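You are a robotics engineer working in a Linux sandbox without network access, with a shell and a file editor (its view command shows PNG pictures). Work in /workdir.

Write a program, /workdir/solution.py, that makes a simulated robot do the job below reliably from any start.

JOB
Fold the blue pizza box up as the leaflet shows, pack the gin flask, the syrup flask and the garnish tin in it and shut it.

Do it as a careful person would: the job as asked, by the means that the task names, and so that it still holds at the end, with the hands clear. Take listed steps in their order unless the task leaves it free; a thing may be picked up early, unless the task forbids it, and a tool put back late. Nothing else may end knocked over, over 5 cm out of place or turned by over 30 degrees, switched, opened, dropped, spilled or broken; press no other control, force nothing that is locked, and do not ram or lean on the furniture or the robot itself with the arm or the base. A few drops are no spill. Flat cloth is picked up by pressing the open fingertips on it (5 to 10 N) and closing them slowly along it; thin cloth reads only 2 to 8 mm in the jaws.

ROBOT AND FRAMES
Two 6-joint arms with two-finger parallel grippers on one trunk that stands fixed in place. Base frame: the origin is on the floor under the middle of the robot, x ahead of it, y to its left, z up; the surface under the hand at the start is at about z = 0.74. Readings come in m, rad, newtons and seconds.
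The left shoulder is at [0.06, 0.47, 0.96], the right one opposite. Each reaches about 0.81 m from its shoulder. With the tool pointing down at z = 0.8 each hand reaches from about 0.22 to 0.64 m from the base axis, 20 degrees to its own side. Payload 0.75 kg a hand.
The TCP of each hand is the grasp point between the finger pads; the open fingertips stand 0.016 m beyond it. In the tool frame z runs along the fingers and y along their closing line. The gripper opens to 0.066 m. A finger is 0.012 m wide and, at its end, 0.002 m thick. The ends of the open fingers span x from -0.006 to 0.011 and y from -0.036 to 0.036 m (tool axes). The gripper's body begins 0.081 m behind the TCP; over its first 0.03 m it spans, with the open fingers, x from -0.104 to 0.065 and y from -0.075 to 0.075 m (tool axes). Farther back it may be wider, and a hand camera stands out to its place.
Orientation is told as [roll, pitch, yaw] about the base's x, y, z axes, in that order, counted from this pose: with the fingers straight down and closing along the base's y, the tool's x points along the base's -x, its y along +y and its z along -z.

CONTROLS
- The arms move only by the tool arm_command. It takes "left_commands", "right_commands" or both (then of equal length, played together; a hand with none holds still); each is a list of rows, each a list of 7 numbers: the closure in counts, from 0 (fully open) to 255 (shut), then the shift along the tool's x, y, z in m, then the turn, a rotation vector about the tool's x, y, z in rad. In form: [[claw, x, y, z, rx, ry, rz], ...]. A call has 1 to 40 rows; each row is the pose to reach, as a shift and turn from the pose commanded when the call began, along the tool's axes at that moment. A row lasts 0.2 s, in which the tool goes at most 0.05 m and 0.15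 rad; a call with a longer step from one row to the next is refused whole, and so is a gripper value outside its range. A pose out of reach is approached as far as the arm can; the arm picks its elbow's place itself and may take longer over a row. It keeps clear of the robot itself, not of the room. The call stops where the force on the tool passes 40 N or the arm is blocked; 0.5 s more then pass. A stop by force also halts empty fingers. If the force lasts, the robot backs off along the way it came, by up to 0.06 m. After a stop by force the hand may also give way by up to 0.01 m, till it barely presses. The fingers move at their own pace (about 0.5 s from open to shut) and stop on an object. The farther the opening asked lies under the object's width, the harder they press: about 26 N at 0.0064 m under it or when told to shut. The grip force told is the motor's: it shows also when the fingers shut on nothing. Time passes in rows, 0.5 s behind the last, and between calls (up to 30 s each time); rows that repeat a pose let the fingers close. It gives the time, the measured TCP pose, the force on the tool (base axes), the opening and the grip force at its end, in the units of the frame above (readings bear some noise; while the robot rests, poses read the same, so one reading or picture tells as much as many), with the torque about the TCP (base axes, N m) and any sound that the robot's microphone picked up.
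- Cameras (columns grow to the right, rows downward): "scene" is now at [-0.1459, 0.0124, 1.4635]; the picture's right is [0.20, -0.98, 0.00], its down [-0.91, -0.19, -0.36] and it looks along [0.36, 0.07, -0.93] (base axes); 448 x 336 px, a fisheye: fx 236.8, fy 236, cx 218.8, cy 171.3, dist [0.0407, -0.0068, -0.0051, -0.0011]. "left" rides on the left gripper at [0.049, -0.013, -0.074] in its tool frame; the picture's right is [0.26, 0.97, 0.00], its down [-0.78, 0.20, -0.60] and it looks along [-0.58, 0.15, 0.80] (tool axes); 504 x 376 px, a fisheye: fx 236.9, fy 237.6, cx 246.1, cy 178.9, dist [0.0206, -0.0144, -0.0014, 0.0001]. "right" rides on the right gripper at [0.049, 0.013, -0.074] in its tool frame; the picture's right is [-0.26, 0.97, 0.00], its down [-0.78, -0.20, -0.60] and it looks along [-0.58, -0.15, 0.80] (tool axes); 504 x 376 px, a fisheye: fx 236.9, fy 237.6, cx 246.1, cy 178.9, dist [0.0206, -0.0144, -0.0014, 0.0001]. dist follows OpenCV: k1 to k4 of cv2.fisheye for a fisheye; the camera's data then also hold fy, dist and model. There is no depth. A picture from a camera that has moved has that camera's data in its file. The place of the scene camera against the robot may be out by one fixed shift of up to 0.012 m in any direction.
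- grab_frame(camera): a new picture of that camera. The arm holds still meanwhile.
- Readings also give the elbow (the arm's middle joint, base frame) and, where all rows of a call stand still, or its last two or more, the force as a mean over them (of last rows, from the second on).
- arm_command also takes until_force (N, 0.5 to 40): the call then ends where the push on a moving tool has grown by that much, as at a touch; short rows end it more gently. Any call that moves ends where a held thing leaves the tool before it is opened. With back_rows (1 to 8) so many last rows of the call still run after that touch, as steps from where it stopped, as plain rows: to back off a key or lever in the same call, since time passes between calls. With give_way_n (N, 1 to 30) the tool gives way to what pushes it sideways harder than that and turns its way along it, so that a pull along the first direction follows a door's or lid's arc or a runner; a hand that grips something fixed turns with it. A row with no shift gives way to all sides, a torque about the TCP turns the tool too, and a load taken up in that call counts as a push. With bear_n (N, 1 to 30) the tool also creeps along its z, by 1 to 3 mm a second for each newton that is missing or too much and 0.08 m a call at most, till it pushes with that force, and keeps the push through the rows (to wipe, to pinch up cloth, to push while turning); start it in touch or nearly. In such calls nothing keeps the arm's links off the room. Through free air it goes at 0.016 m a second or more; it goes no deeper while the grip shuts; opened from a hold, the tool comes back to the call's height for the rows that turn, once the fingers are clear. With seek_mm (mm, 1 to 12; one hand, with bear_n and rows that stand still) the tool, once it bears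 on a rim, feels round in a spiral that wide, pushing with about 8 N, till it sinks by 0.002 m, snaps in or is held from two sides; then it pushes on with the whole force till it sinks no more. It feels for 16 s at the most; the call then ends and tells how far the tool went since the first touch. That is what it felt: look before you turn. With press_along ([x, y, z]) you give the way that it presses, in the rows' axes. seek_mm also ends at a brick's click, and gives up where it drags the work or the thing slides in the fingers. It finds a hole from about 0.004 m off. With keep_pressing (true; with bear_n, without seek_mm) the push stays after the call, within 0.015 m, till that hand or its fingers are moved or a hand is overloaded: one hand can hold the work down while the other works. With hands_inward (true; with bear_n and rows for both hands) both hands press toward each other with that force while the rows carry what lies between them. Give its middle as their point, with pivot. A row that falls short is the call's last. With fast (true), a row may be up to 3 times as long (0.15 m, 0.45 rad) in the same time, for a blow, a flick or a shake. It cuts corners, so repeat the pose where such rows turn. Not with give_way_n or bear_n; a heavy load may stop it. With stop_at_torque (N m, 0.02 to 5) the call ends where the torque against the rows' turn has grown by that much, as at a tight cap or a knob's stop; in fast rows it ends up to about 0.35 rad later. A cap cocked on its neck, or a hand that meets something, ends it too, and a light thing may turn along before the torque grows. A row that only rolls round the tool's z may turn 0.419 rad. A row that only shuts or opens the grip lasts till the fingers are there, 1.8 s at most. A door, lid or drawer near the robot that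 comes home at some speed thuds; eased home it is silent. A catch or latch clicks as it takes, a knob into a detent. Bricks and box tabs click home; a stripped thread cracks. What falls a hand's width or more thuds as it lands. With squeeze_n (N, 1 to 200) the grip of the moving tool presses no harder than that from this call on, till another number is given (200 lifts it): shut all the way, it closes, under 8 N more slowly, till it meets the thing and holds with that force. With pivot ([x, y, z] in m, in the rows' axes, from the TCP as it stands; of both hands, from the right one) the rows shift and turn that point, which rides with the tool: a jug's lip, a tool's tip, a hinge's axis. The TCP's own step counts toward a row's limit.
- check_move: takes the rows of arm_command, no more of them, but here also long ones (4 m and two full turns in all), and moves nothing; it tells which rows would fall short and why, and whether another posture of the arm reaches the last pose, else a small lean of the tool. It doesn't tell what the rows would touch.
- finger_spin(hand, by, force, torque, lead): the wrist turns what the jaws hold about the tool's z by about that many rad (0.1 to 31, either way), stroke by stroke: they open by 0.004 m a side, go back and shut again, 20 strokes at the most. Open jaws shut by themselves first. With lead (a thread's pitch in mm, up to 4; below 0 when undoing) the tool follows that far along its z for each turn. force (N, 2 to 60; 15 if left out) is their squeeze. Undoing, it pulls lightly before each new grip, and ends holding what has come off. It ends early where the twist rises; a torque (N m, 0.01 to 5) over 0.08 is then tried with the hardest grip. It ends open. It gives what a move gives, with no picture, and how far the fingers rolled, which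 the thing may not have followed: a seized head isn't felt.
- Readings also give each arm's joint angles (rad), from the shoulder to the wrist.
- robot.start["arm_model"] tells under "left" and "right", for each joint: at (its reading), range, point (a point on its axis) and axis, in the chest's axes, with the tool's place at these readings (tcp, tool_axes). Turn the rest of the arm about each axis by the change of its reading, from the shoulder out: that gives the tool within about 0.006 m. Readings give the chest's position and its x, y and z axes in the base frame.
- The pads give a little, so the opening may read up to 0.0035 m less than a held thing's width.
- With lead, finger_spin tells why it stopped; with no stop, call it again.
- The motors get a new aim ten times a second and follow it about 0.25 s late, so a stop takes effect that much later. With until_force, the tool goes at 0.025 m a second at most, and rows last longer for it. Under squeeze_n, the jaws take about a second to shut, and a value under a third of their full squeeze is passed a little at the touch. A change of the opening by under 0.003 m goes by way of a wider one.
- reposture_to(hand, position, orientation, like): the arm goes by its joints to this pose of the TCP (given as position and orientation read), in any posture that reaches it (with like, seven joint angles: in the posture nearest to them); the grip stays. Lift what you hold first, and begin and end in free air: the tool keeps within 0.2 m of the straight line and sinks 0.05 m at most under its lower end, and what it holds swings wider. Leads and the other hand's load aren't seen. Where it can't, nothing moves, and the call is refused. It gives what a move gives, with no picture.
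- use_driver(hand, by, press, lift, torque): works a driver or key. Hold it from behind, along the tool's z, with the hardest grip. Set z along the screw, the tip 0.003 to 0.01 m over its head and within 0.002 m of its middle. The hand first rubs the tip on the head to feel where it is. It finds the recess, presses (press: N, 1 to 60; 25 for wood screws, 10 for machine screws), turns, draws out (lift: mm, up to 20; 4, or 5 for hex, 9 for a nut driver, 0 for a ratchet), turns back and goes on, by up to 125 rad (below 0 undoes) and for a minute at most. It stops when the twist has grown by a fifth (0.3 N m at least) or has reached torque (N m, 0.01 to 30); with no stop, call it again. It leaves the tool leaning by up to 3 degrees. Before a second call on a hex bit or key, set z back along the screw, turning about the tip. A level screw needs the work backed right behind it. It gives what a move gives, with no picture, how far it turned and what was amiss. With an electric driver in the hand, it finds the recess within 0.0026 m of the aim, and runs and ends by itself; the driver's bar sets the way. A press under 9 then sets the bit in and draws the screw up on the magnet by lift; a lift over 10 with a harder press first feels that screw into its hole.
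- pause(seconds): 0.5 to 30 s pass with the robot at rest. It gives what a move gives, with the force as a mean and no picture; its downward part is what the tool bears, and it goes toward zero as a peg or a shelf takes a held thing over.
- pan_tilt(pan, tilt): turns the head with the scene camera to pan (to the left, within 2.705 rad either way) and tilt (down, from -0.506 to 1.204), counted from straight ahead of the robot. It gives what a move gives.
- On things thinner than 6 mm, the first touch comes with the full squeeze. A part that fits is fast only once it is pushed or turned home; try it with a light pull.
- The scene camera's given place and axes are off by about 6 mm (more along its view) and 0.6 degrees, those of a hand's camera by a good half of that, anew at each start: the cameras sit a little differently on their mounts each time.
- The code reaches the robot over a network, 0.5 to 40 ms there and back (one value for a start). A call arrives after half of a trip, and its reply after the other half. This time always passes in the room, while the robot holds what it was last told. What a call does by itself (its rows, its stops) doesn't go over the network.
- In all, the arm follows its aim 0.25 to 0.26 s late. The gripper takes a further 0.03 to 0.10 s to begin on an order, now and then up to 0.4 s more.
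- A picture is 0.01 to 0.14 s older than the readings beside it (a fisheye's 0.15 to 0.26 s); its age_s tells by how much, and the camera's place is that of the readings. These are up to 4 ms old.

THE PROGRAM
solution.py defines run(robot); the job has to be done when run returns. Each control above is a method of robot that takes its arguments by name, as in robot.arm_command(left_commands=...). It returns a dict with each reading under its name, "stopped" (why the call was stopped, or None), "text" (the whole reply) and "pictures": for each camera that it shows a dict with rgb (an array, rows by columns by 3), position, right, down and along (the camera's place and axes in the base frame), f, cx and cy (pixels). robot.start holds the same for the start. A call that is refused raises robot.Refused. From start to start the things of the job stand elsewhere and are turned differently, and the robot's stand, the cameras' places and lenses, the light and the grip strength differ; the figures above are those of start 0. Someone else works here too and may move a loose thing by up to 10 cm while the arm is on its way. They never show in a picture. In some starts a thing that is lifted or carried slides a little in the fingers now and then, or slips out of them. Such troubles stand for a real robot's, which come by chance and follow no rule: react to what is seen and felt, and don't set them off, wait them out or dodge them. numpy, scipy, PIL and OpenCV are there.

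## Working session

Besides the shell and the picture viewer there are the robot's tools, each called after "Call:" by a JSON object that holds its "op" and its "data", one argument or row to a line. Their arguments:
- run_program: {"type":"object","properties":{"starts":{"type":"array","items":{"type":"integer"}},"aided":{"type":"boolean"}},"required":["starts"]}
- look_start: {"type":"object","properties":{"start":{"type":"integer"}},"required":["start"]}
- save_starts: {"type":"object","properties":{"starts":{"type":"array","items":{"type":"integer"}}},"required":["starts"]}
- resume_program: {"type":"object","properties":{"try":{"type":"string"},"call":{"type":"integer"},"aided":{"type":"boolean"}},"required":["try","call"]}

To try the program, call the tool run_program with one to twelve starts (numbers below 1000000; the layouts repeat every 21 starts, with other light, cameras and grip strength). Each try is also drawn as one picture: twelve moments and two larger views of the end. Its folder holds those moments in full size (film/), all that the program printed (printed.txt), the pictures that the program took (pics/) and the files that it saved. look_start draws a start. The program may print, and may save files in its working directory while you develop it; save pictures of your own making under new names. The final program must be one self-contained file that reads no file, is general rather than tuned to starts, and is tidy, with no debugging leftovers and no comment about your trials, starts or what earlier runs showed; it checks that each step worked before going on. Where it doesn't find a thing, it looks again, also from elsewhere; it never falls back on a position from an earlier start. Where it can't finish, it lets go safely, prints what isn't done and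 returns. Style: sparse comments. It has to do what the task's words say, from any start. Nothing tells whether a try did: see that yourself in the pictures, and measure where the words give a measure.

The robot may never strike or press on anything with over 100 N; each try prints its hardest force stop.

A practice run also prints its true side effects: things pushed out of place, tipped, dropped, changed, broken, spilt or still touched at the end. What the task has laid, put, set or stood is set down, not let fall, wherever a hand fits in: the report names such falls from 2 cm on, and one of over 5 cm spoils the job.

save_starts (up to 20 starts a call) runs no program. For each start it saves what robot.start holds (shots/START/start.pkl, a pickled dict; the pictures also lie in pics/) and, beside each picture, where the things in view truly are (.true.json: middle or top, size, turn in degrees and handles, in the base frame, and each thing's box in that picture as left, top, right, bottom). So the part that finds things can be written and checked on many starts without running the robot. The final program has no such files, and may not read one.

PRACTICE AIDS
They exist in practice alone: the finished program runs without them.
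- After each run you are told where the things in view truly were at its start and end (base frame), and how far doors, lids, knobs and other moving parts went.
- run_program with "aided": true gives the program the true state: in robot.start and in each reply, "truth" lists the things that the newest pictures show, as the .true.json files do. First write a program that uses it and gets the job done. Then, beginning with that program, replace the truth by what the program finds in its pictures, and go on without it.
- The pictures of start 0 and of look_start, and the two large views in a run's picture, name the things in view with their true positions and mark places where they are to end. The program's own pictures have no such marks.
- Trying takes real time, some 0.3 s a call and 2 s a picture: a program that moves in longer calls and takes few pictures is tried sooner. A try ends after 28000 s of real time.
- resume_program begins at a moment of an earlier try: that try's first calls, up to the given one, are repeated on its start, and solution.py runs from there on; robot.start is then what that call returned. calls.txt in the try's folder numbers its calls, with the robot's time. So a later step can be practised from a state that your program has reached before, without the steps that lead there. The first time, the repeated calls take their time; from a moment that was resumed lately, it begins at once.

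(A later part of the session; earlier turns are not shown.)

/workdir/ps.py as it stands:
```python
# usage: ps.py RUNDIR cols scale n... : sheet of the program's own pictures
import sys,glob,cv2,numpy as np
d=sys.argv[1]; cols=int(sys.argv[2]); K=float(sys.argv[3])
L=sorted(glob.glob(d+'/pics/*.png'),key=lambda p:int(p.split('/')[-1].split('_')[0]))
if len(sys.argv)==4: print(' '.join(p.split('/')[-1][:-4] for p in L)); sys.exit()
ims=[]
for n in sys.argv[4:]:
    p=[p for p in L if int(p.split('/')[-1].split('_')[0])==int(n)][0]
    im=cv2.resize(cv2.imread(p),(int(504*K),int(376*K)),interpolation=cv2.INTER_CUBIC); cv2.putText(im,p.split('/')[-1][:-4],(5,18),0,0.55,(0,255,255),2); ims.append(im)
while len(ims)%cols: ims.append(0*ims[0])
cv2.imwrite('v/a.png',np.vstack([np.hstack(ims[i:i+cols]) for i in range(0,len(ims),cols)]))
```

```bash
cd /workdir && python3 ps.py runs/093_start2011 3 1 && python3 ps.py runs/093_start2011 3 1.2 534 541 545 559 571 585 592 601 && cat arm.py
```

```text
000_scene 000_left 000_right 004_left 005_right 008_scene 012_right 014_scene 015_scene 016_scene 020_left 038_left 042_left 061_left 066_right 076_left 091_scene 096_left 111_right 135_right 151_right 153_scene 154_scene 157_right 164_left 183_right 188_left 197_right 205_right 217_right 222_right 230_left 239_right 250_right 254_right 265_right 268_right 279_right 283_right 294_right 298_scene 299_scene 302_right 308_left 326_right 329_right 339_left 347_left 380_left 383_left 391_right 404_right 405_scene 413_right 424_right 433_right 443_right 450_right 459_scene 466_right 475_right 482_left 493_left 500_left 503_left 506_left 515_left 521_left 524_left 534_left 541_left 545_left 559_left 571_left 585_left 592_left 601_left


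TABLE = 0.74
OPEN = 0.066
# For each joint: the lag by friction and by weight in rad, and how it gives in rad per N m.
FRICTION = np.array([3, 20, 9, 5, 5, 5]) / 1000
SAG = np.array([0, 14, -2, 0, 12, 0]) / 1000
YIELD = np.array([5.5, 3.5, 2.3, 10, 8, 40]) / 1000
LOW = np.array([-3.0, -1.75, 0.25, -3.0, -1.8, -3.0])
HIGH = np.array([3.0, 1.18, 3.0, 3.0, 2.15, 3.0])
PARK = {'left': pose([0.26, 0.27, 1.1], R0), 'right': pose([0.25, -0.42, 1.08], R0)}


class Failed(Exception):
    pass


def blend(A, B, k):
    return pose(A[:3, 3] + (B[:3, 3] - A[:3, 3]) * k, A[:3, :3] @ expR(logR(A[:3, :3].T @ B[:3, :3]) * k))


def apart(A, B):
    return np.linalg.norm(A[:3, 3] - B[:3, 3]), np.linalg.norm(logR(A[:3, :3].T @ B[:3, :3]))


def up(dz):
    return pose([0, 0, dz])


def claw(opening):
    return int(round(255 * (1 - np.clip(opening / OPEN, 0, 1))))


def hand(tip, R, y=0.0):
    """The TCP pose that puts a fingertip, y mm along the closing line, at tip (mm)."""
    return pose(np.array(tip) / 1000 - R @ [0.0035, y / 1000, 0.016], R)


def aim(heading, roll=0, pitch=0):
    """Fingers down, closing along the heading; roll leans the hand along that line, pitch across it."""
    return Rz(D(heading - 90)) @ R0 @ Rx(-D(roll)) @ Ry(-D(pitch))


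def axes(y, z):
    y = np.array(y, float) / np.linalg.norm(y)
    z = z - y * (y @ z)
    z /= np.linalg.norm(z)
    return np.c_[np.cross(y, z), y, z]


def effort(h, T, spare=0.1):
    """How awkward the pose is for the arm; infinite where it cannot be held."""
    q = ik(h, T)
    if q is None or (q < LOW + spare).any() or (q > HIGH - spare).any() or q[4] < 0.25:
        return math.inf
    d = np.linalg.norm(T[:3, 3] - T[:3, 2] * L3 - shoulder(h))
    return (max(0, d - 0.55) / 0.02) ** 2 + (max(0, 0.33 - d) / 0.04) ** 2 + 0.1 * q[5] ** 2 if d < 0.595 else math.inf


def drawn_in(h, T):
    w = T[:3, 3] - T[:3, 2] * L3 - shoulder(h)
    k = min(1, math.sqrt(max(0.0, 0.597 ** 2 - w[2] ** 2)) / math.hypot(*w[:2]))
    return pose(w * [k - 1, k - 1, 0]) @ T


class Arm:
    """One arm: keeps the commanded pose and leads the joints by their friction and sag."""

    def __init__(self, rig, h):
        self.rig, self.h = rig, h
        self.trim = np.zeros(6)
        self.sync()
        self.sent = fk(h, self.q - SAG / 2)
        self.grip = claw(self.opening())
        self.mount = mount_guess(h)
        self.finger(0)

    def sync(self):
        self.want = self.sent = self.read()
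        told = joints(self.rig.last, self.h)
        solved = ik(self.h, self.want, told)
        self.q = told if solved is None else solved
        self.lead, self.force = np.zeros(6), np.zeros(3)

    def finger(self, y):
        """Names the fingertip that works next, by its place on the closing line in mm."""
        self.spot = np.array([0.0035, y / 1000, 0.016])

    def read(self):
        r = self.rig.last
        return pose(r[self.h + '_position'], rpy2R(r[self.h + '_orientation']))

    def tip(self, frame):
        return apply(np.linalg.inv(frame) @ self.read(), self.spot) * 1000

    def opening(self):
        return self.rig.last[self.h + '_opening']

    def squeeze(self):
        return self.rig.last[self.h + '_grasp_force']

    def parked(self):
        return apart(self.want, PARK[self.h])[0] < 0.02

    def solve(self, T, near=None):
        q = ik(self.h, T, self.q if near is None else near)
        return q if q is not None and (q > LOW).all() and (q < HIGH).all() else None

    def strain(self, q, force):
        """How far the joints give when the fingertip pushes with this force."""
        R, J = fk(self.h, q, True)
        return YIELD * (J.T @ np.r_[force, np.cross(R @ self.spot, force)])

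    def command(self):
        return fk(self.h, self.q + self.lead * FRICTION - SAG + self.trim + self.strain(self.q, self.force))

    def check(self, poses):
        start, q = self.want, self.q
        for T in poses:
            for k in np.linspace(0, 1, 9)[1:]:
                q = self.solve(blend(start, T, k), q)
                if q is None:
                    raise Failed('the %s hand cannot reach %s' % (self.h, np.round(T[:3, 3], 3)))
            start = T

    def plan(self, T, opening, push, step, turn):
        """Commanded poses and claw values along the straight way to T."""
        out, start, F0, F = [], self.want, self.force, np.array(push, float)
        d, a = apart(start, T)
        n = max(1, math.ceil(max(d / step, a / turn, np.linalg.norm(F - F0) / 4) - 1e-6))
        self.grip = self.grip if opening is None else claw(opening)
        for k in range(1, n + 1):
            q = ik(self.h, blend(start, T, k / n), self.q)
            self.lead = np.clip(self.lead + (q - self.q) / 0.003 + self.strain(q, (F - F0) / n) / 0.006, -1, 1)
            self.q, self.force = q, F0 + (F - F0) * k / n
            out.append((self.command(), self.grip))
        self.want = T
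        return out

    def spaced(self, plan):
        out, last = [], self.sent
        for C, grip in plan:
            d, a = apart(last, C)
            n = max(1, math.ceil(max(d / 0.048, a / 0.145)))
            out += [(blend(last, C, k / n), grip) for k in range(1, n + 1)]
            last = C
        return out

    def rows(self, plan):
        inv = np.linalg.inv(self.sent)
        self.sent = plan[-1][0]
        return [[grip, *map(float, (inv @ C)[:3, 3]), *map(float, logR((inv @ C)[:3, :3]))] for C, grip in plan]

    def move(self, *poses, opening=None, push=(0, 0, 0), step=0.03, turn=0.1, hold=0):
        self.check(poses)
        opening, push = (v if isinstance(v, list) else [v] * len(poses) for v in (opening, push))
        plan = [row for leg in zip(poses, opening, push) for row in self.plan(*leg, step, turn)]
        play({self: plan + plan[-1:] * hold})

    def go(self, T, opening=None, clear=0.05):
        """Rises, crosses by the joints above all that stands in the way, and comes down to T."""
        H = cv2.dilate(self.rig.heights(), np.ones((9, 9)))
        q1 = ik(self.h, T)
        if q1 is None:
            raise Failed('the %s hand cannot reach %s' % (self.h, np.round(T[:3, 3], 3)))
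        n = 1 + int(np.abs(q1 - self.q).max() / 0.14)
        way = [fk(self.h, q) for q in np.linspace(self.q, q1, 3 * n + 1)]
        least = [P[2, 3] + max(0.02 - clearance(H, P, OPEN), TABLE + clear - apply(P, [0, 0, 0.016])[2]) for P in way]
        way = [drawn_in(self.h, up(max(0, z - P[2, 3])) @ P) for P, z in zip(way, maximum_filter1d(least, 5))][::3]
        self.move(*way, T, opening=[None] + [opening] * (n + 1), step=0.04, turn=0.14)

    def rise(self, dz=0.03):
        self.move(up(dz) @ self.want, step=0.012)

    def jaws(self, opening, hold=2):
        self.grip = claw(opening)
        play({self: [(self.sent, self.grip)] * hold})

    def pinch(self, least=0.001, most=0.006):
        self.jaws(0, 4)
        if not least < self.opening() < most:
            raise Failed('the %s hand missed its hold' % self.h)

    def rest(self):
        """Drops the lead: the joints' friction keeps the pose and the push."""
        self.lead = np.zeros(6)
        play({self: [(self.command(), self.grip)]})

    def settle(self, T, tol=0.0015):
        """Goes to T in free air and takes out what the readings show is left."""
        self.move(T, step=0.02)
        for _ in range(3):
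            now = self.read()
            d, a = apart(now, T)
            if d < tol and a < 6 * tol:
                break
            q = ik(self.h, now, self.q)
            sent = ik(self.h, self.sent, q)
            self.trim = np.clip(sent - q + SAG - self.lead * FRICTION, -0.025, 0.025)
            self.want, self.q = now, q
            self.move(T)

    def camera(self, loaded=False):
        self.rig.pause(0.5)
        cam = Cam(self.rig.frame(self.h))
        C = self.read() @ self.mount
        cam.p, cam.R = C[:3, 3], C[:3, :3]
        cam.view = clear_view(cam, self.h, self.opening(), loaded)
        return cam


def play(plans):
    """Sends the arms' plans in step. Any stop resets the commanded poses of both arms."""
    rig, forced = next(iter(plans)).rig, 0
    while any(plans.values()):
        plans = {a: a.spaced(plan) for a, plan in plans.items()}
        n = max(map(len, plans.values()))
        plans = {a: [plan[k * len(plan) // n] for k in range(n)] for a, plan in plans.items()}
        r = rig.send(**{a.h + '_commands': a.rows(plan[:40]) for a, plan in plans.items()})
        stop = r['stopped'] or ''
        row, forced = re.search(r'row (\d+)', stop), forced + ('force' in stop)
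        if row and ('held thing' in stop or 'force' in stop and forced < 2):
            # Card that brushes the jaws counts as a lost load, and the joints' friction as force, so the move goes on.
            for a in rig.left, rig.right:
                plans[a] = plans[a][int(row[1]) - 1:] if a in plans else [(a.sent, a.grip)]
                (C, grip), a.sent = plans[a][0], a.read()
                n = 2 + int(apart(a.sent, C)[0] / 0.02)
                plans[a][:0] = [(blend(a.sent, C, k / n), grip) for k in range(1, n)]
        elif stop or 'out of reach' in r['text']:
            for a in rig.left, rig.right:
                a.sync()
            raise Failed(stop or 'an arm was held back')
        else:
            plans = {a: plan[40:] for a, plan in plans.items()}


def together(legs, step=0.01):
    """Moves both arms leg by leg in step; legs maps each arm to its poses and its push."""
    plans = {a: [] for a in legs}
    for a, (poses, _) in legs.items():
        a.check(poses)
    for leg in zip(*(poses for poses, _ in legs.values())):
        parts = [a.plan(T, None, legs[a][1], step, 0.1) for a, T in zip(legs, leg)]
        n = max(map(len, parts))
        for plan, part in zip(plans.values(), parts):
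            plan += [part[k * len(part) // n] for k in range(n)]
    play(plans)
```

View /workdir/v/a.png

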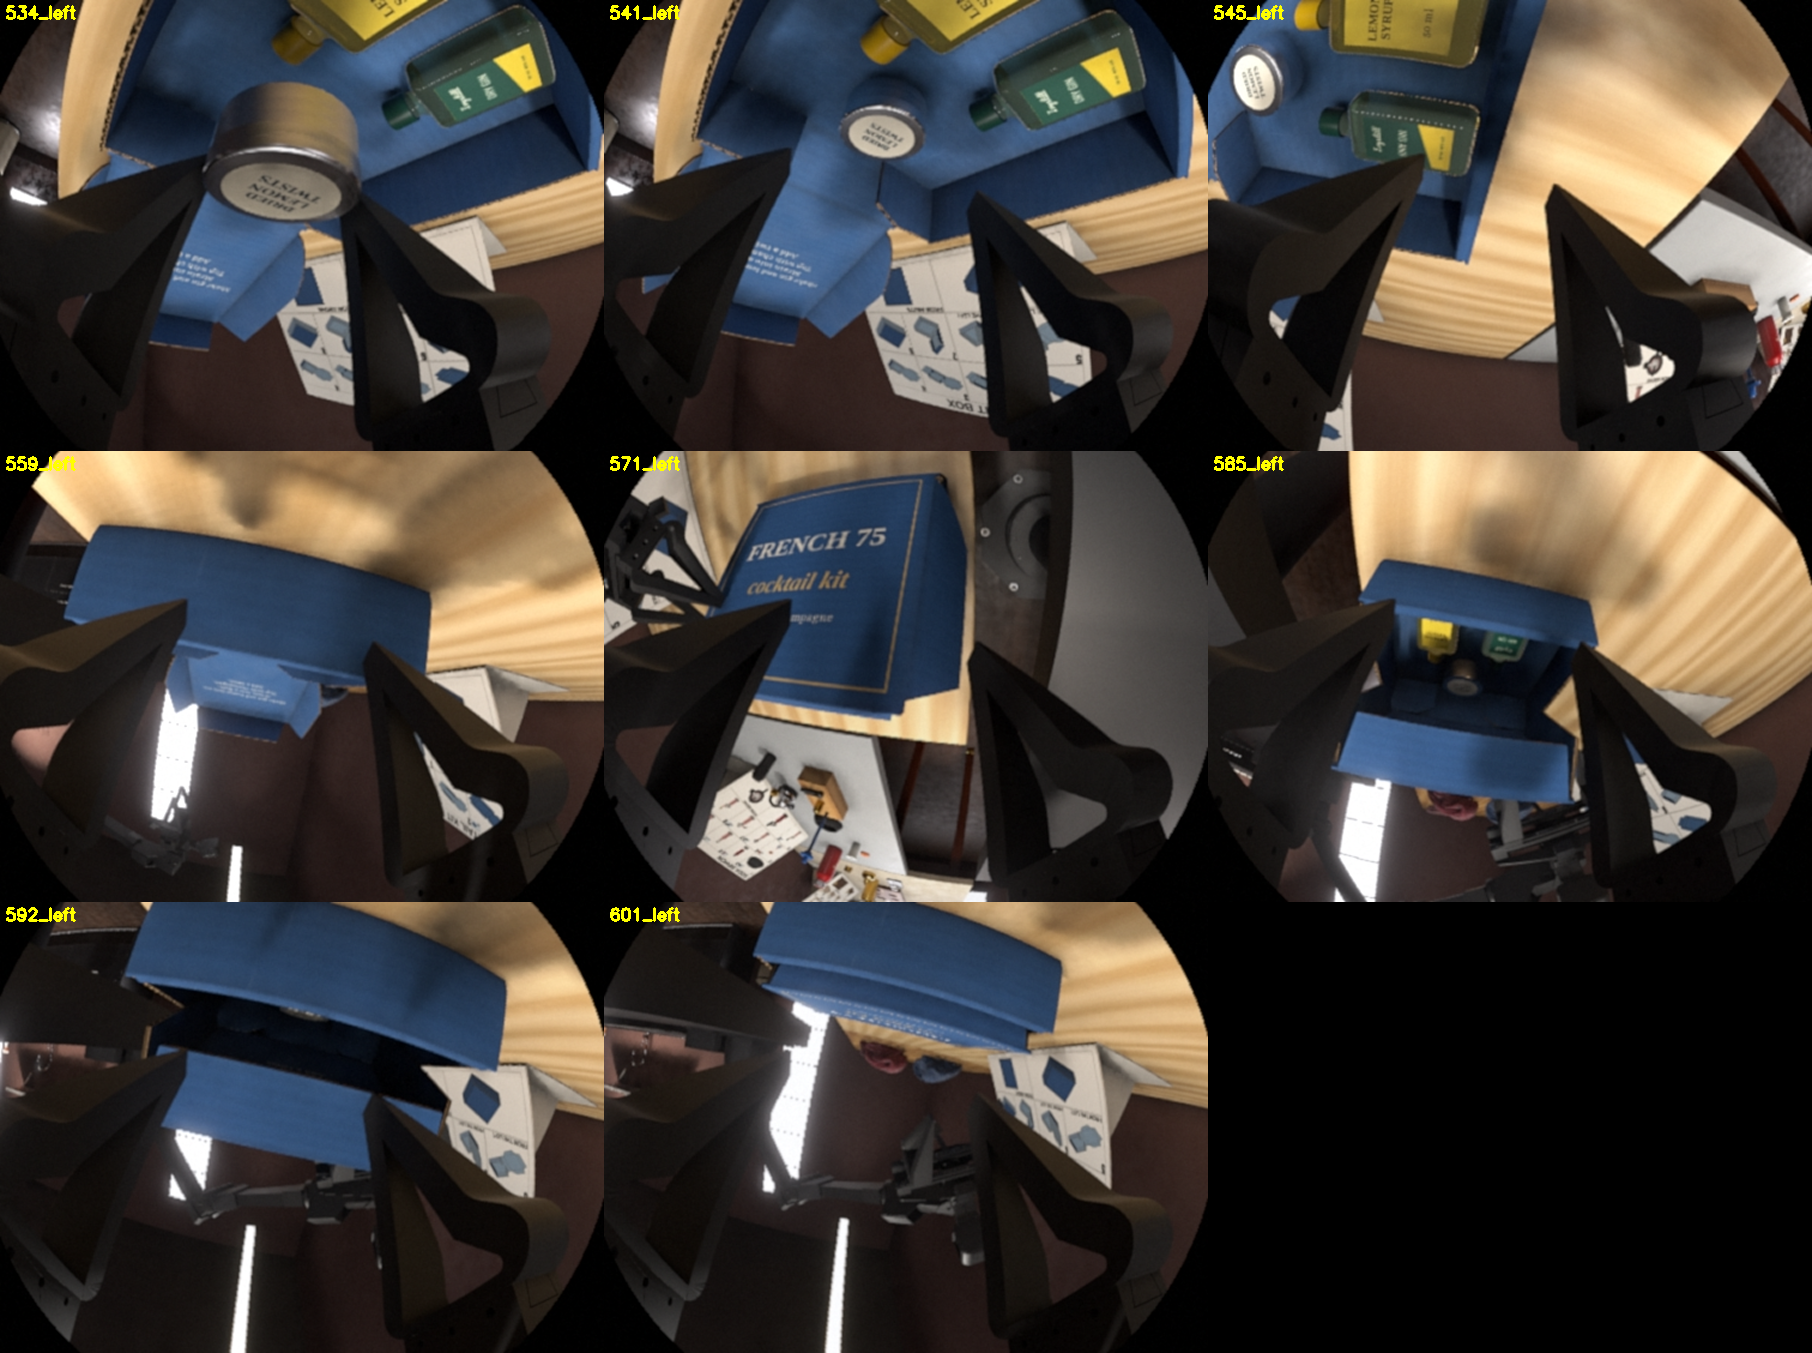

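```bash
cd /workdir && cat items.py && sed -n 1,80p model.py
```

```text
WIDTH = {'garnish tin': 0.048, 'gin flask': 0.04, 'syrup flask': 0.04}


def grasps(name):
    """Ways to take the item, in its own frame, each with what it costs."""
    tin = 'tin' in name
    turns = [(t, 0) for t in range(0, 360, 15)] if tin else itertools.product((0, 180), (0, -12, 12, -24, 24))
    for (turn, skew), pitch, roll in itertools.product(turns, range(-40, 51, 10), (0, -12, 12)):
        low = 8 + 3 * abs(sin(pitch)) + 30 * abs(sin(roll))
        G = hand([0, 0 if tin else -11, 17], aim(turn + skew, roll, pitch)) @ up((17 - low) / cos(pitch) / 1000)
        yield (pitch / 20) ** 2 + (roll / 5) ** 2 + (skew / 6) ** 2, G, not skew and not roll


def plan_carry(g, name, goals, arms, exact):
    """The cheapest hand, grasp, opening and goal; goals are costs with poses."""
    H, best = cv2.dilate(g.heights(name), np.ones((3, 3))), (math.inf, None)

    def cost(a, T, opening):
        total = effort(a.h, T)
        if total == math.inf or effort(a.h, T @ up(-0.08)) == math.inf:
            return math.inf
        graze = max(0, -min(clearance(H, T @ up(-d), opening) for d in (0, 0.02, 0.04, 0.08)))
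        return total + 3 * (graze > 0) + (graze / 0.002) ** 2 if graze < 0.0055 else math.inf

    picks = [(c + more + cost(a, g.items[name] @ G, opening), a, G, opening) for c, G, square in grasps(name) if square or not exact
             for a in arms for more, opening in [(0, OPEN), (3, WIDTH[name] + 0.013)][:1 + ('flask' in name)]]
    for c, a, G, opening in sorted(picks, key=lambda p: p[0])[:120]:
        for more, goal in goals:
            if c + more < best[0]:
                best = min(best, (c + more + cost(a, goal @ G, WIDTH[name] + 0.006), (a, G, opening, goal)), key=lambda b: b[0])
    return best[1]


def spot(g, a, name, in_box=False):
    """Finds the item again from the hand above it; tells whether it lay as was thought."""
    cam, was = a.camera(), g.items[name]
    found = find_items(cam, g.table, near(was[:3, 3], 0.14))
    if name not in found:
        raise Failed('the %s is not where it was' % name)
    g.items[name] = fit_tin(cam, pose(found[name][:3, 3], was[:3, :3])) if 'tin' in name else fit_flask(cam, g.table, found[name])
    box = in_box and g.match(cam, [g.B], 0.005, HAND_ERROR, a.read()[:3, 3], 0.65)
    if box:
        T = box.place @ np.linalg.inv(box.B) @ g.items[name]
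        g.items[name] = planar(*T[:2, 3], D(heading(T)))
    d, turn = apart(was, g.items[name])
    return d < 0.02 and turn < D(15)


def carry(g, name, goals, arms, into_box=False):
    """Takes the item to the best goal that a hand can serve; tells whether there was one."""
    for _ in range(3):
        way = plan_carry(g, name, goals, arms, into_box)
        if way is None:
            return False
        a, G, opening, goal = way
        g.park(*{g.left, g.right} - {a})
        a.finger(0)
        a.go(g.items[name] @ G @ up(-0.08), OPEN)
        if spot(g, a, name):
            break
    T, B = g.items[name] @ G, g.B
    if opening < OPEN:
        a.jaws(opening)
    a.settle(T @ up(-0.035))
    a.move(T, step=0.006)
    a.pinch(WIDTH[name] - 0.007, WIDTH[name] + 0.012)
    was, clear = g.items.pop(name), 0.07 if g.angles['front'] > 80 else 0.04
    try:
        a.rise(0.04)
        a.go(goal @ G @ up(-0.075 if into_box else -0.04), clear=clear)
        if into_box and holds(a, name):
            goal = g.look(a, loaded=True) @ np.linalg.inv(B) @ goal
    except Failed:
        set_down(a, was @ G, name)
        raise
    set_down(a, goal @ G, name)
    g.items[name] = pose([*goal[:2, 3], TABLE], goal[:3, :3])
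    if into_box:
        g.laid.add(name)
    spot(g, a, name, into_box)
    return True


def holds(a, name):
    return a.squeeze() > 10 and a.opening() > WIDTH[name] - 0.012


def set_down(a, T, name):
    if holds(a, name) and apart(a.want, T)[0] > 0.1:
        a.go(T @ up(-0.06), clear=0.07)
    if holds(a, name):
        a.settle(T @ up(-0.035), 0.0025)
    if not holds(a, name):
        raise Failed('the %s slipped from the fingers' % name)
    a.move(T, step=0.005, push=(0, 0, -4))
    a.jaws(WIDTH[name] + 0.006, 3)
    a.move(T @ up(-0.045), T @ up(-0.085), opening=[None, OPEN], step=0.012)


def workspace(g):
    """Where the box and the finger that lifts its front will pass."""
    if g.angles['front'] > 80:
        return paint([P for B in (g.B, station(LID_PLACE)) for P in box_shapes(B, g.angles)], 0.012)
    folded = {FAR: 90, NEAR: 90}
    shapes = box_shapes(station(FRONT_PLACE), folded) + [footprint([(-35, 0), (5, 0), (5, 232), (-35, 232)], station(FRONT_PLACE))]
    if g.angles[NEAR] < 80:
        shapes += box_shapes(station(NEAR_PLACE), {FAR: 90})
    for k in np.linspace(0, 1, 9) if g.angles[FAR] < 80 else [0]:
        shapes += box_shapes(blend(g.B, station(FLAT), k), g.angles)
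    return paint(shapes, 0.01)


def stretch(name, P, turn, h):
    """How far places lie beyond the hand's reach, which is longest along a flask's axis."""
    v = P - shoulder(h)[:2]
    reach = np.linalg.norm(v, axis=-1)
    return reach - 0.56 - 0.125 * (1 if 'tin' in name else np.abs(v @ [-sin(turn), cos(turn)]) / reach)


def packable(g, name, T, a):
    """Whether the hand could take the item from T straight into the box, once that stands open at its place."""
    then = copy.copy(g)
    then.B, then.items, then.options = station(LID_PLACE), {name: T}, [{}]
    then.angles = {**dict.fromkeys(PANELS, 90), **dict.fromkeys(WINGS_IN, 56), 'base': 0, 'back': 37, 'lid': 0}
    return plan_carry(then, name, berths(then, name), [a], True) is not None


def free_places(g, name, taken, a, to_pack=True):
    """Poses on the table, clear of what is taken and of the other items, that the hand reaches or can pack from."""
    others = paint([footprint(ITEMS[k], T) for k, T in g.items.items() if k != name], 0.025)
    blocked = np.float32(taken | others | (cv2.erode(np.uint8(g.table), np.ones((7, 7))) == 0))
    reach = np.linalg.norm(GRID - shoulder(a.h)[:2], axis=2)
    cost = np.linalg.norm(GRID - g.items[name][:2, 3], axis=2) * 8 + (np.maximum(reach - 0.5, 0) / 0.06) ** 2
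    good = functools.cache(lambda at, turn: not to_pack or packable(g, name, planar(*GRID[at], D(turn)), a))
    out, (x, y) = [], cells(planar(0.4, 0, 0)[:3, 3])
    for turn in range(0, 360, 30):
        shape = paint([footprint(ITEMS[name], planar(0.4, 0, D(turn)))])[y - 18:y + 19, x - 18:x + 19]
        fits = cv2.filter2D(blocked, -1, np.float32(shape)) < 0.5
        fits &= (GRID > [0.27, -0.15]).all(2) & (stretch(name, GRID, turn, a.h) < 0)
        rest = np.where(fits, cost, math.inf)
        for _ in range(6):
            at = np.unravel_index(rest.argmin(), rest.shape)
            if rest[at] < math.inf and good(at, turn * ('flask' in name)):
                out.append((rest[at], planar(*GRID[at], D(turn))))
            rest[near(GRID[at], 0.03)] = math.inf
    return sorted(out, key=lambda goal: goal[0])


def over(T):
    return up(0.04) @ T @ up(-0.04)


def plan_coax(g, name):
    """The hand, the touch on the item's top and the straight pull that leave it handiest."""
    T, H, outline = g.items[name], g.heights(name), ITEMS[name]
    barred = (H > 0) & ~paint([footprint(outline, T)], 0.006)
    gap = cv2.distanceTransform(np.uint8(H < 0.01), cv2.DIST_L2, 5) * CELL
    H, middle = cv2.dilate(H, np.ones((3, 3))), np.array([0, 0, 24] if 'tin' in name else [0, -11, 21])
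    rim = [(12 * cos(t), (12 if 'tin' in name else 24) * sin(t), 0) for t in range(0, 360, 45)]

    def awkward(P):
        far = min(stretch(name, P[:2, 3], heading(T), h) + 0.015 * (h == 'right') for h in SIDE)
        tight = 0.035 - gap[spots(footprint(outline, P))].min()
        return 200 * sum(max(0, d) for d in (far, tight, 0.29 - P[0, 3])) + 15 * apart(T, P)[0]

    def cost(a, P):
        total = effort(a.h, P, 0.04) + effort(a.h, over(P), 0.04)
        return total if total < math.inf and min(clearance(H, P, 0), clearance(H, over(P), OPEN)) > 0.008 else math.inf

    borne = lambda P: g.table[spots(footprint(outline, P))].sum()
    goals = [pose([d * cos(t), d * sin(t), 0]) @ T for d in (0.03, 0.06, 0.09, 0.13) for t in range(0, 360, 15)]
    goals = [P for P in goals if awkward(P) < awkward(T) and borne(P) >= borne(T)
             and not barred[paint([np.vstack([footprint(outline, T), footprint(outline, P)])])].any()]
    touches = [(cost(a, T @ G) + (pitch / 30) ** 2 + 3 * any(off), a, G)
               for off, turn, pitch in itertools.product([(0, 0, 0), *rim], range(0, 360, 15), range(-40, 49, 4))
               for G in [hand(middle + off, aim(turn, 0, pitch))] for a in (g.left, g.right)]
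    ways = [(c + awkward(P) + cost(a, P @ G) + cost(a, blend(T, P, 0.5) @ G), (a, G, P))
            for c, a, G in sorted(touches, key=lambda t: t[0])[:30] for P in sorted(goals, key=awkward)[:12]]
    return min([(math.inf, None), *ways], key=lambda way: way[0])[1]


def coax(g, name):
    """Draws an item that cannot be grasped to a free place under the pressed fingertips; tells whether there was a way."""
    for _ in range(3):
        way = plan_coax(g, name)
        if way is None:
            return False
        a, G, goal = way
        g.park(*{g.left, g.right} - {a})
        a.finger(0)
        a.go(over(g.items[name] @ G), OPEN)
        if spot(g, a, name):
            break
    T = g.items[name] @ G
    end = pose([*(goal @ G)[:2, 3], T[2, 3]], T[:3, :3])
    ahead = (end - T)[:3, 3] / apart(T, end)[0]
    a.jaws(0.008)
    a.settle(up(0.02) @ T, 0.003)
    a.move(T, up(-0.004) @ T, push=[(0, 0, 0), (0, 0, -10)], step=0.004)
    a.move(up(-0.006) @ end, push=5 * ahead - [0, 0, 10], step=0.005)
    g.items[name] = goal
    a.rise(0.025)
    a.move(over(end), opening=OPEN)
    spot(g, a, name)
    return True


def in_the_way(g, name):
    return (paint([footprint(ITEMS[name], g.items[name])]) & workspace(g)).sum() > 12


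def make_room(g):
    """Sets aside what lies in the box's way and, where there is room, brings all within the left hand's reach."""
    arms = g.left, g.right
    for name, T in sorted(g.items.items(), reverse=True):
        if in_the_way(g, name) and not plan_carry(g, name, [(0, T)], arms, False):
            coax(g, name)
        if in_the_way(g, name) or stretch(name, T[:2, 3], heading(T), 'left') > 0.025:
            goals = free_places(g, name, workspace(g), g.left)
            if goals and not carry(g, name, goals, arms):
                carry(g, name, free_places(g, name, paint(box_shapes(g.B, g.angles), 0.015), g.left, False), arms)
                carry(g, name, goals, arms)
        for a, to_pack in (g.right, True), (g.left, False), (g.right, False):
            if in_the_way(g, name):
                carry(g, name, free_places(g, name, workspace(g), a, to_pack), arms)
    g.park()


def berths(g, name):
    if 'tin' in name:
        return [(0, g.B @ pose([0, -0.053, CARD], Rz(D(turn)))) for turn in range(0, 360, 15)]
    others = [apply(np.linalg.inv(g.B), T[:3, 3])[0] for k, T in g.items.items() if 'flask' in k and k != name and inside(g, k)]
    return [(cost + (x < 0), g.B @ pose([x, y, CARD], Rz(D(turn))))
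            for x in (0.032, -0.032) if all(x * other < 0 for other in others) for cost, y, turn in ((0, 0.018, 180), (1.5, 0.023, 0))]


def inside(g, name):
    if name not in g.items:
        return False
    x, y, _ = footprint(ITEMS[name], np.linalg.inv(g.B) @ g.items[name]).T
    return np.abs(x).max() < 0.08 and -0.088 < y.min() and y.max() < 0.081


def packed(g, name):
    return name in g.laid and inside(g, name)


def pack(g, name):
    """Packs the item; where that cannot be, lays it handier, packs another that frees room, or draws it nearer."""
    release(g)
    g.laid.discard(name)
    g.park(g.right)
    if name not in g.items:
        g.survey()
    if name not in g.items:
        raise Failed('the %s is not to be seen' % name)
    arms, box = (g.left, g.right), paint(box_shapes(g.B, g.angles), 0.012)
    for item in sorted(g.items.keys() - g.laid | {name}, key=lambda k: (k != name, k)):
        if any(carry(g, item, berths(g, item), [a], True) for a in arms) or inside(g, item):
            g.laid.add(item)
            return
        if any(carry(g, item, free_places(g, item, box, a), arms) for a in arms):
            return
    if not coax(g, name):
        raise Failed('the %s is out of reach' % name)


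def cos(degrees):
    return math.cos(D(degrees))


def sin(degrees):
    return math.sin(D(degrees))


def pose(p, R=np.eye(3)):
    T = np.eye(4)
    T[:3, :3], T[:3, 3] = R, p
    return T


def apply(T, P):
    return np.asarray(P, float) @ T[:3, :3].T + T[:3, 3]


def mirrored(half):
    return half + [(-x, y) for x, y in half[::-1]]


def make_panels():
    """Panel name -> (parent, hinge point, outward way, outline) of the flat blank, in mm."""
    out = {'base': (None, (0, 0), (0, 1), mirrored([(91.5, -96.5), (91.5, 96.5)]))}
    out['front'] = ('base', (0, 96.5), (0, 1), mirrored([(92.3, 96.5), (92.3, 147.6)]))
    out['top'] = ('front', (0, 147.6), (0, 1), mirrored([(90, 147.6), (90, 154.3)]))
    out['inner'] = ('top', (0, 154.3), (0, 1), mirrored([(88.3, 154.3), (86.3, 202)]))
    out['back'] = ('base', (0, -96.5), (0, -1), mirrored([(91, -147.6), (91, -96.5)]))
    out['lid'] = ('back', (0, -147.6), (0, -1), mirrored([(86.8, -330.8), (86.8, -147.6)]))
    out['flap'] = ('lid', (0, -330.8), (0, -1), mirrored([(69.4, -372), (81.4, -330.8)]))
    wing = [(86.8, -323), (128.7, -305.7), (128.7, -199.5), (119.8, -182), (112.7, -171), (105, -162), (97, -156.5), (86.8, -153)]
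    for s in (1, -1):
        flip = lambda pts: [(s * x, y) for x, y in pts][::s]
        out['side', s] = ('base', (91.5 * s, 0), (s, 0), flip([(91.5, -93.2), (142.8, -93.2), (142.8, 93.2), (91.5, 93.2)]))
        out['wing', s] = ('lid', (86.8 * s, 0), (s, 0), flip(wing))
        for e, top, end in ((1, 141.2, 151.7), (-1, 140.3, 151.0)):
            ear = [(95, 93.2), (top, 93.2), (top, 131.3), (top - 9.7, end), (95, end)]
            out['ear', s, e] = (('side', s), (0, 93.2 * e), (0, e), flip([(x, e * y) for x, y in ear][::e]))
    return out


PANELS = make_panels()
CARD = 0.003


def panel_frames(angles):
    F = {}
    for name, (parent, at, way, _) in PANELS.items():
        if parent is None:
            F[name] = np.eye(4)
            continue
        c, s = cos(angles.get(name, 0)), sin(angles.get(name, 0))
        u, v = way
        R = np.array([[v * v + u * u * c, 0, -u * s], [0, u * u + v * v * c, -v * s], [u * s, v * s, c]])
        o = np.array([at[0] / 1000, at[1] / 1000, CARD / 2])
        F[name] = F[parent] @ pose(o - R @ o, R)
    return F


class Prism:
    """A convex outline (mm, anticlockwise) between two heights, with a shade for each face: 1 coloured, -1 not."""

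    def __init__(self, part, outline, low, high, shades, rims):
        self.part = part
        pts = np.array(outline, float) / 1000
        way = np.roll(pts, -1, 0) - pts
        length = np.linalg.norm(way, axis=1)
        out = np.c_[way[:, 1], -way[:, 0], 0 * length] / length[:, None]
        self.normals = np.vstack([out, [0, 0, 1], [0, 0, -1]]).astype(np.float32)
        self.offsets = np.r_[(out[:, :2] * pts).sum(1), high / 1000, -low / 1000].astype(np.float32)
        self.shades = np.array(shades, np.float32)
        self.corners = np.array([[*p, z / 1000] for p in pts for z in (low, high)])
        marks = [(*(p + w * (k + 0.5) / n), z / 1000, *w / d * 0.003, 0)
                 for z in rims for p, w, d in zip(pts, way, length) for n in [max(1, round(d / 0.003))] for k in range(n)]
        self.marks, self.ways = np.array(marks)[:, :3], np.array(marks)[:, 3:]

    def hit(self, M, eye, rays):
```

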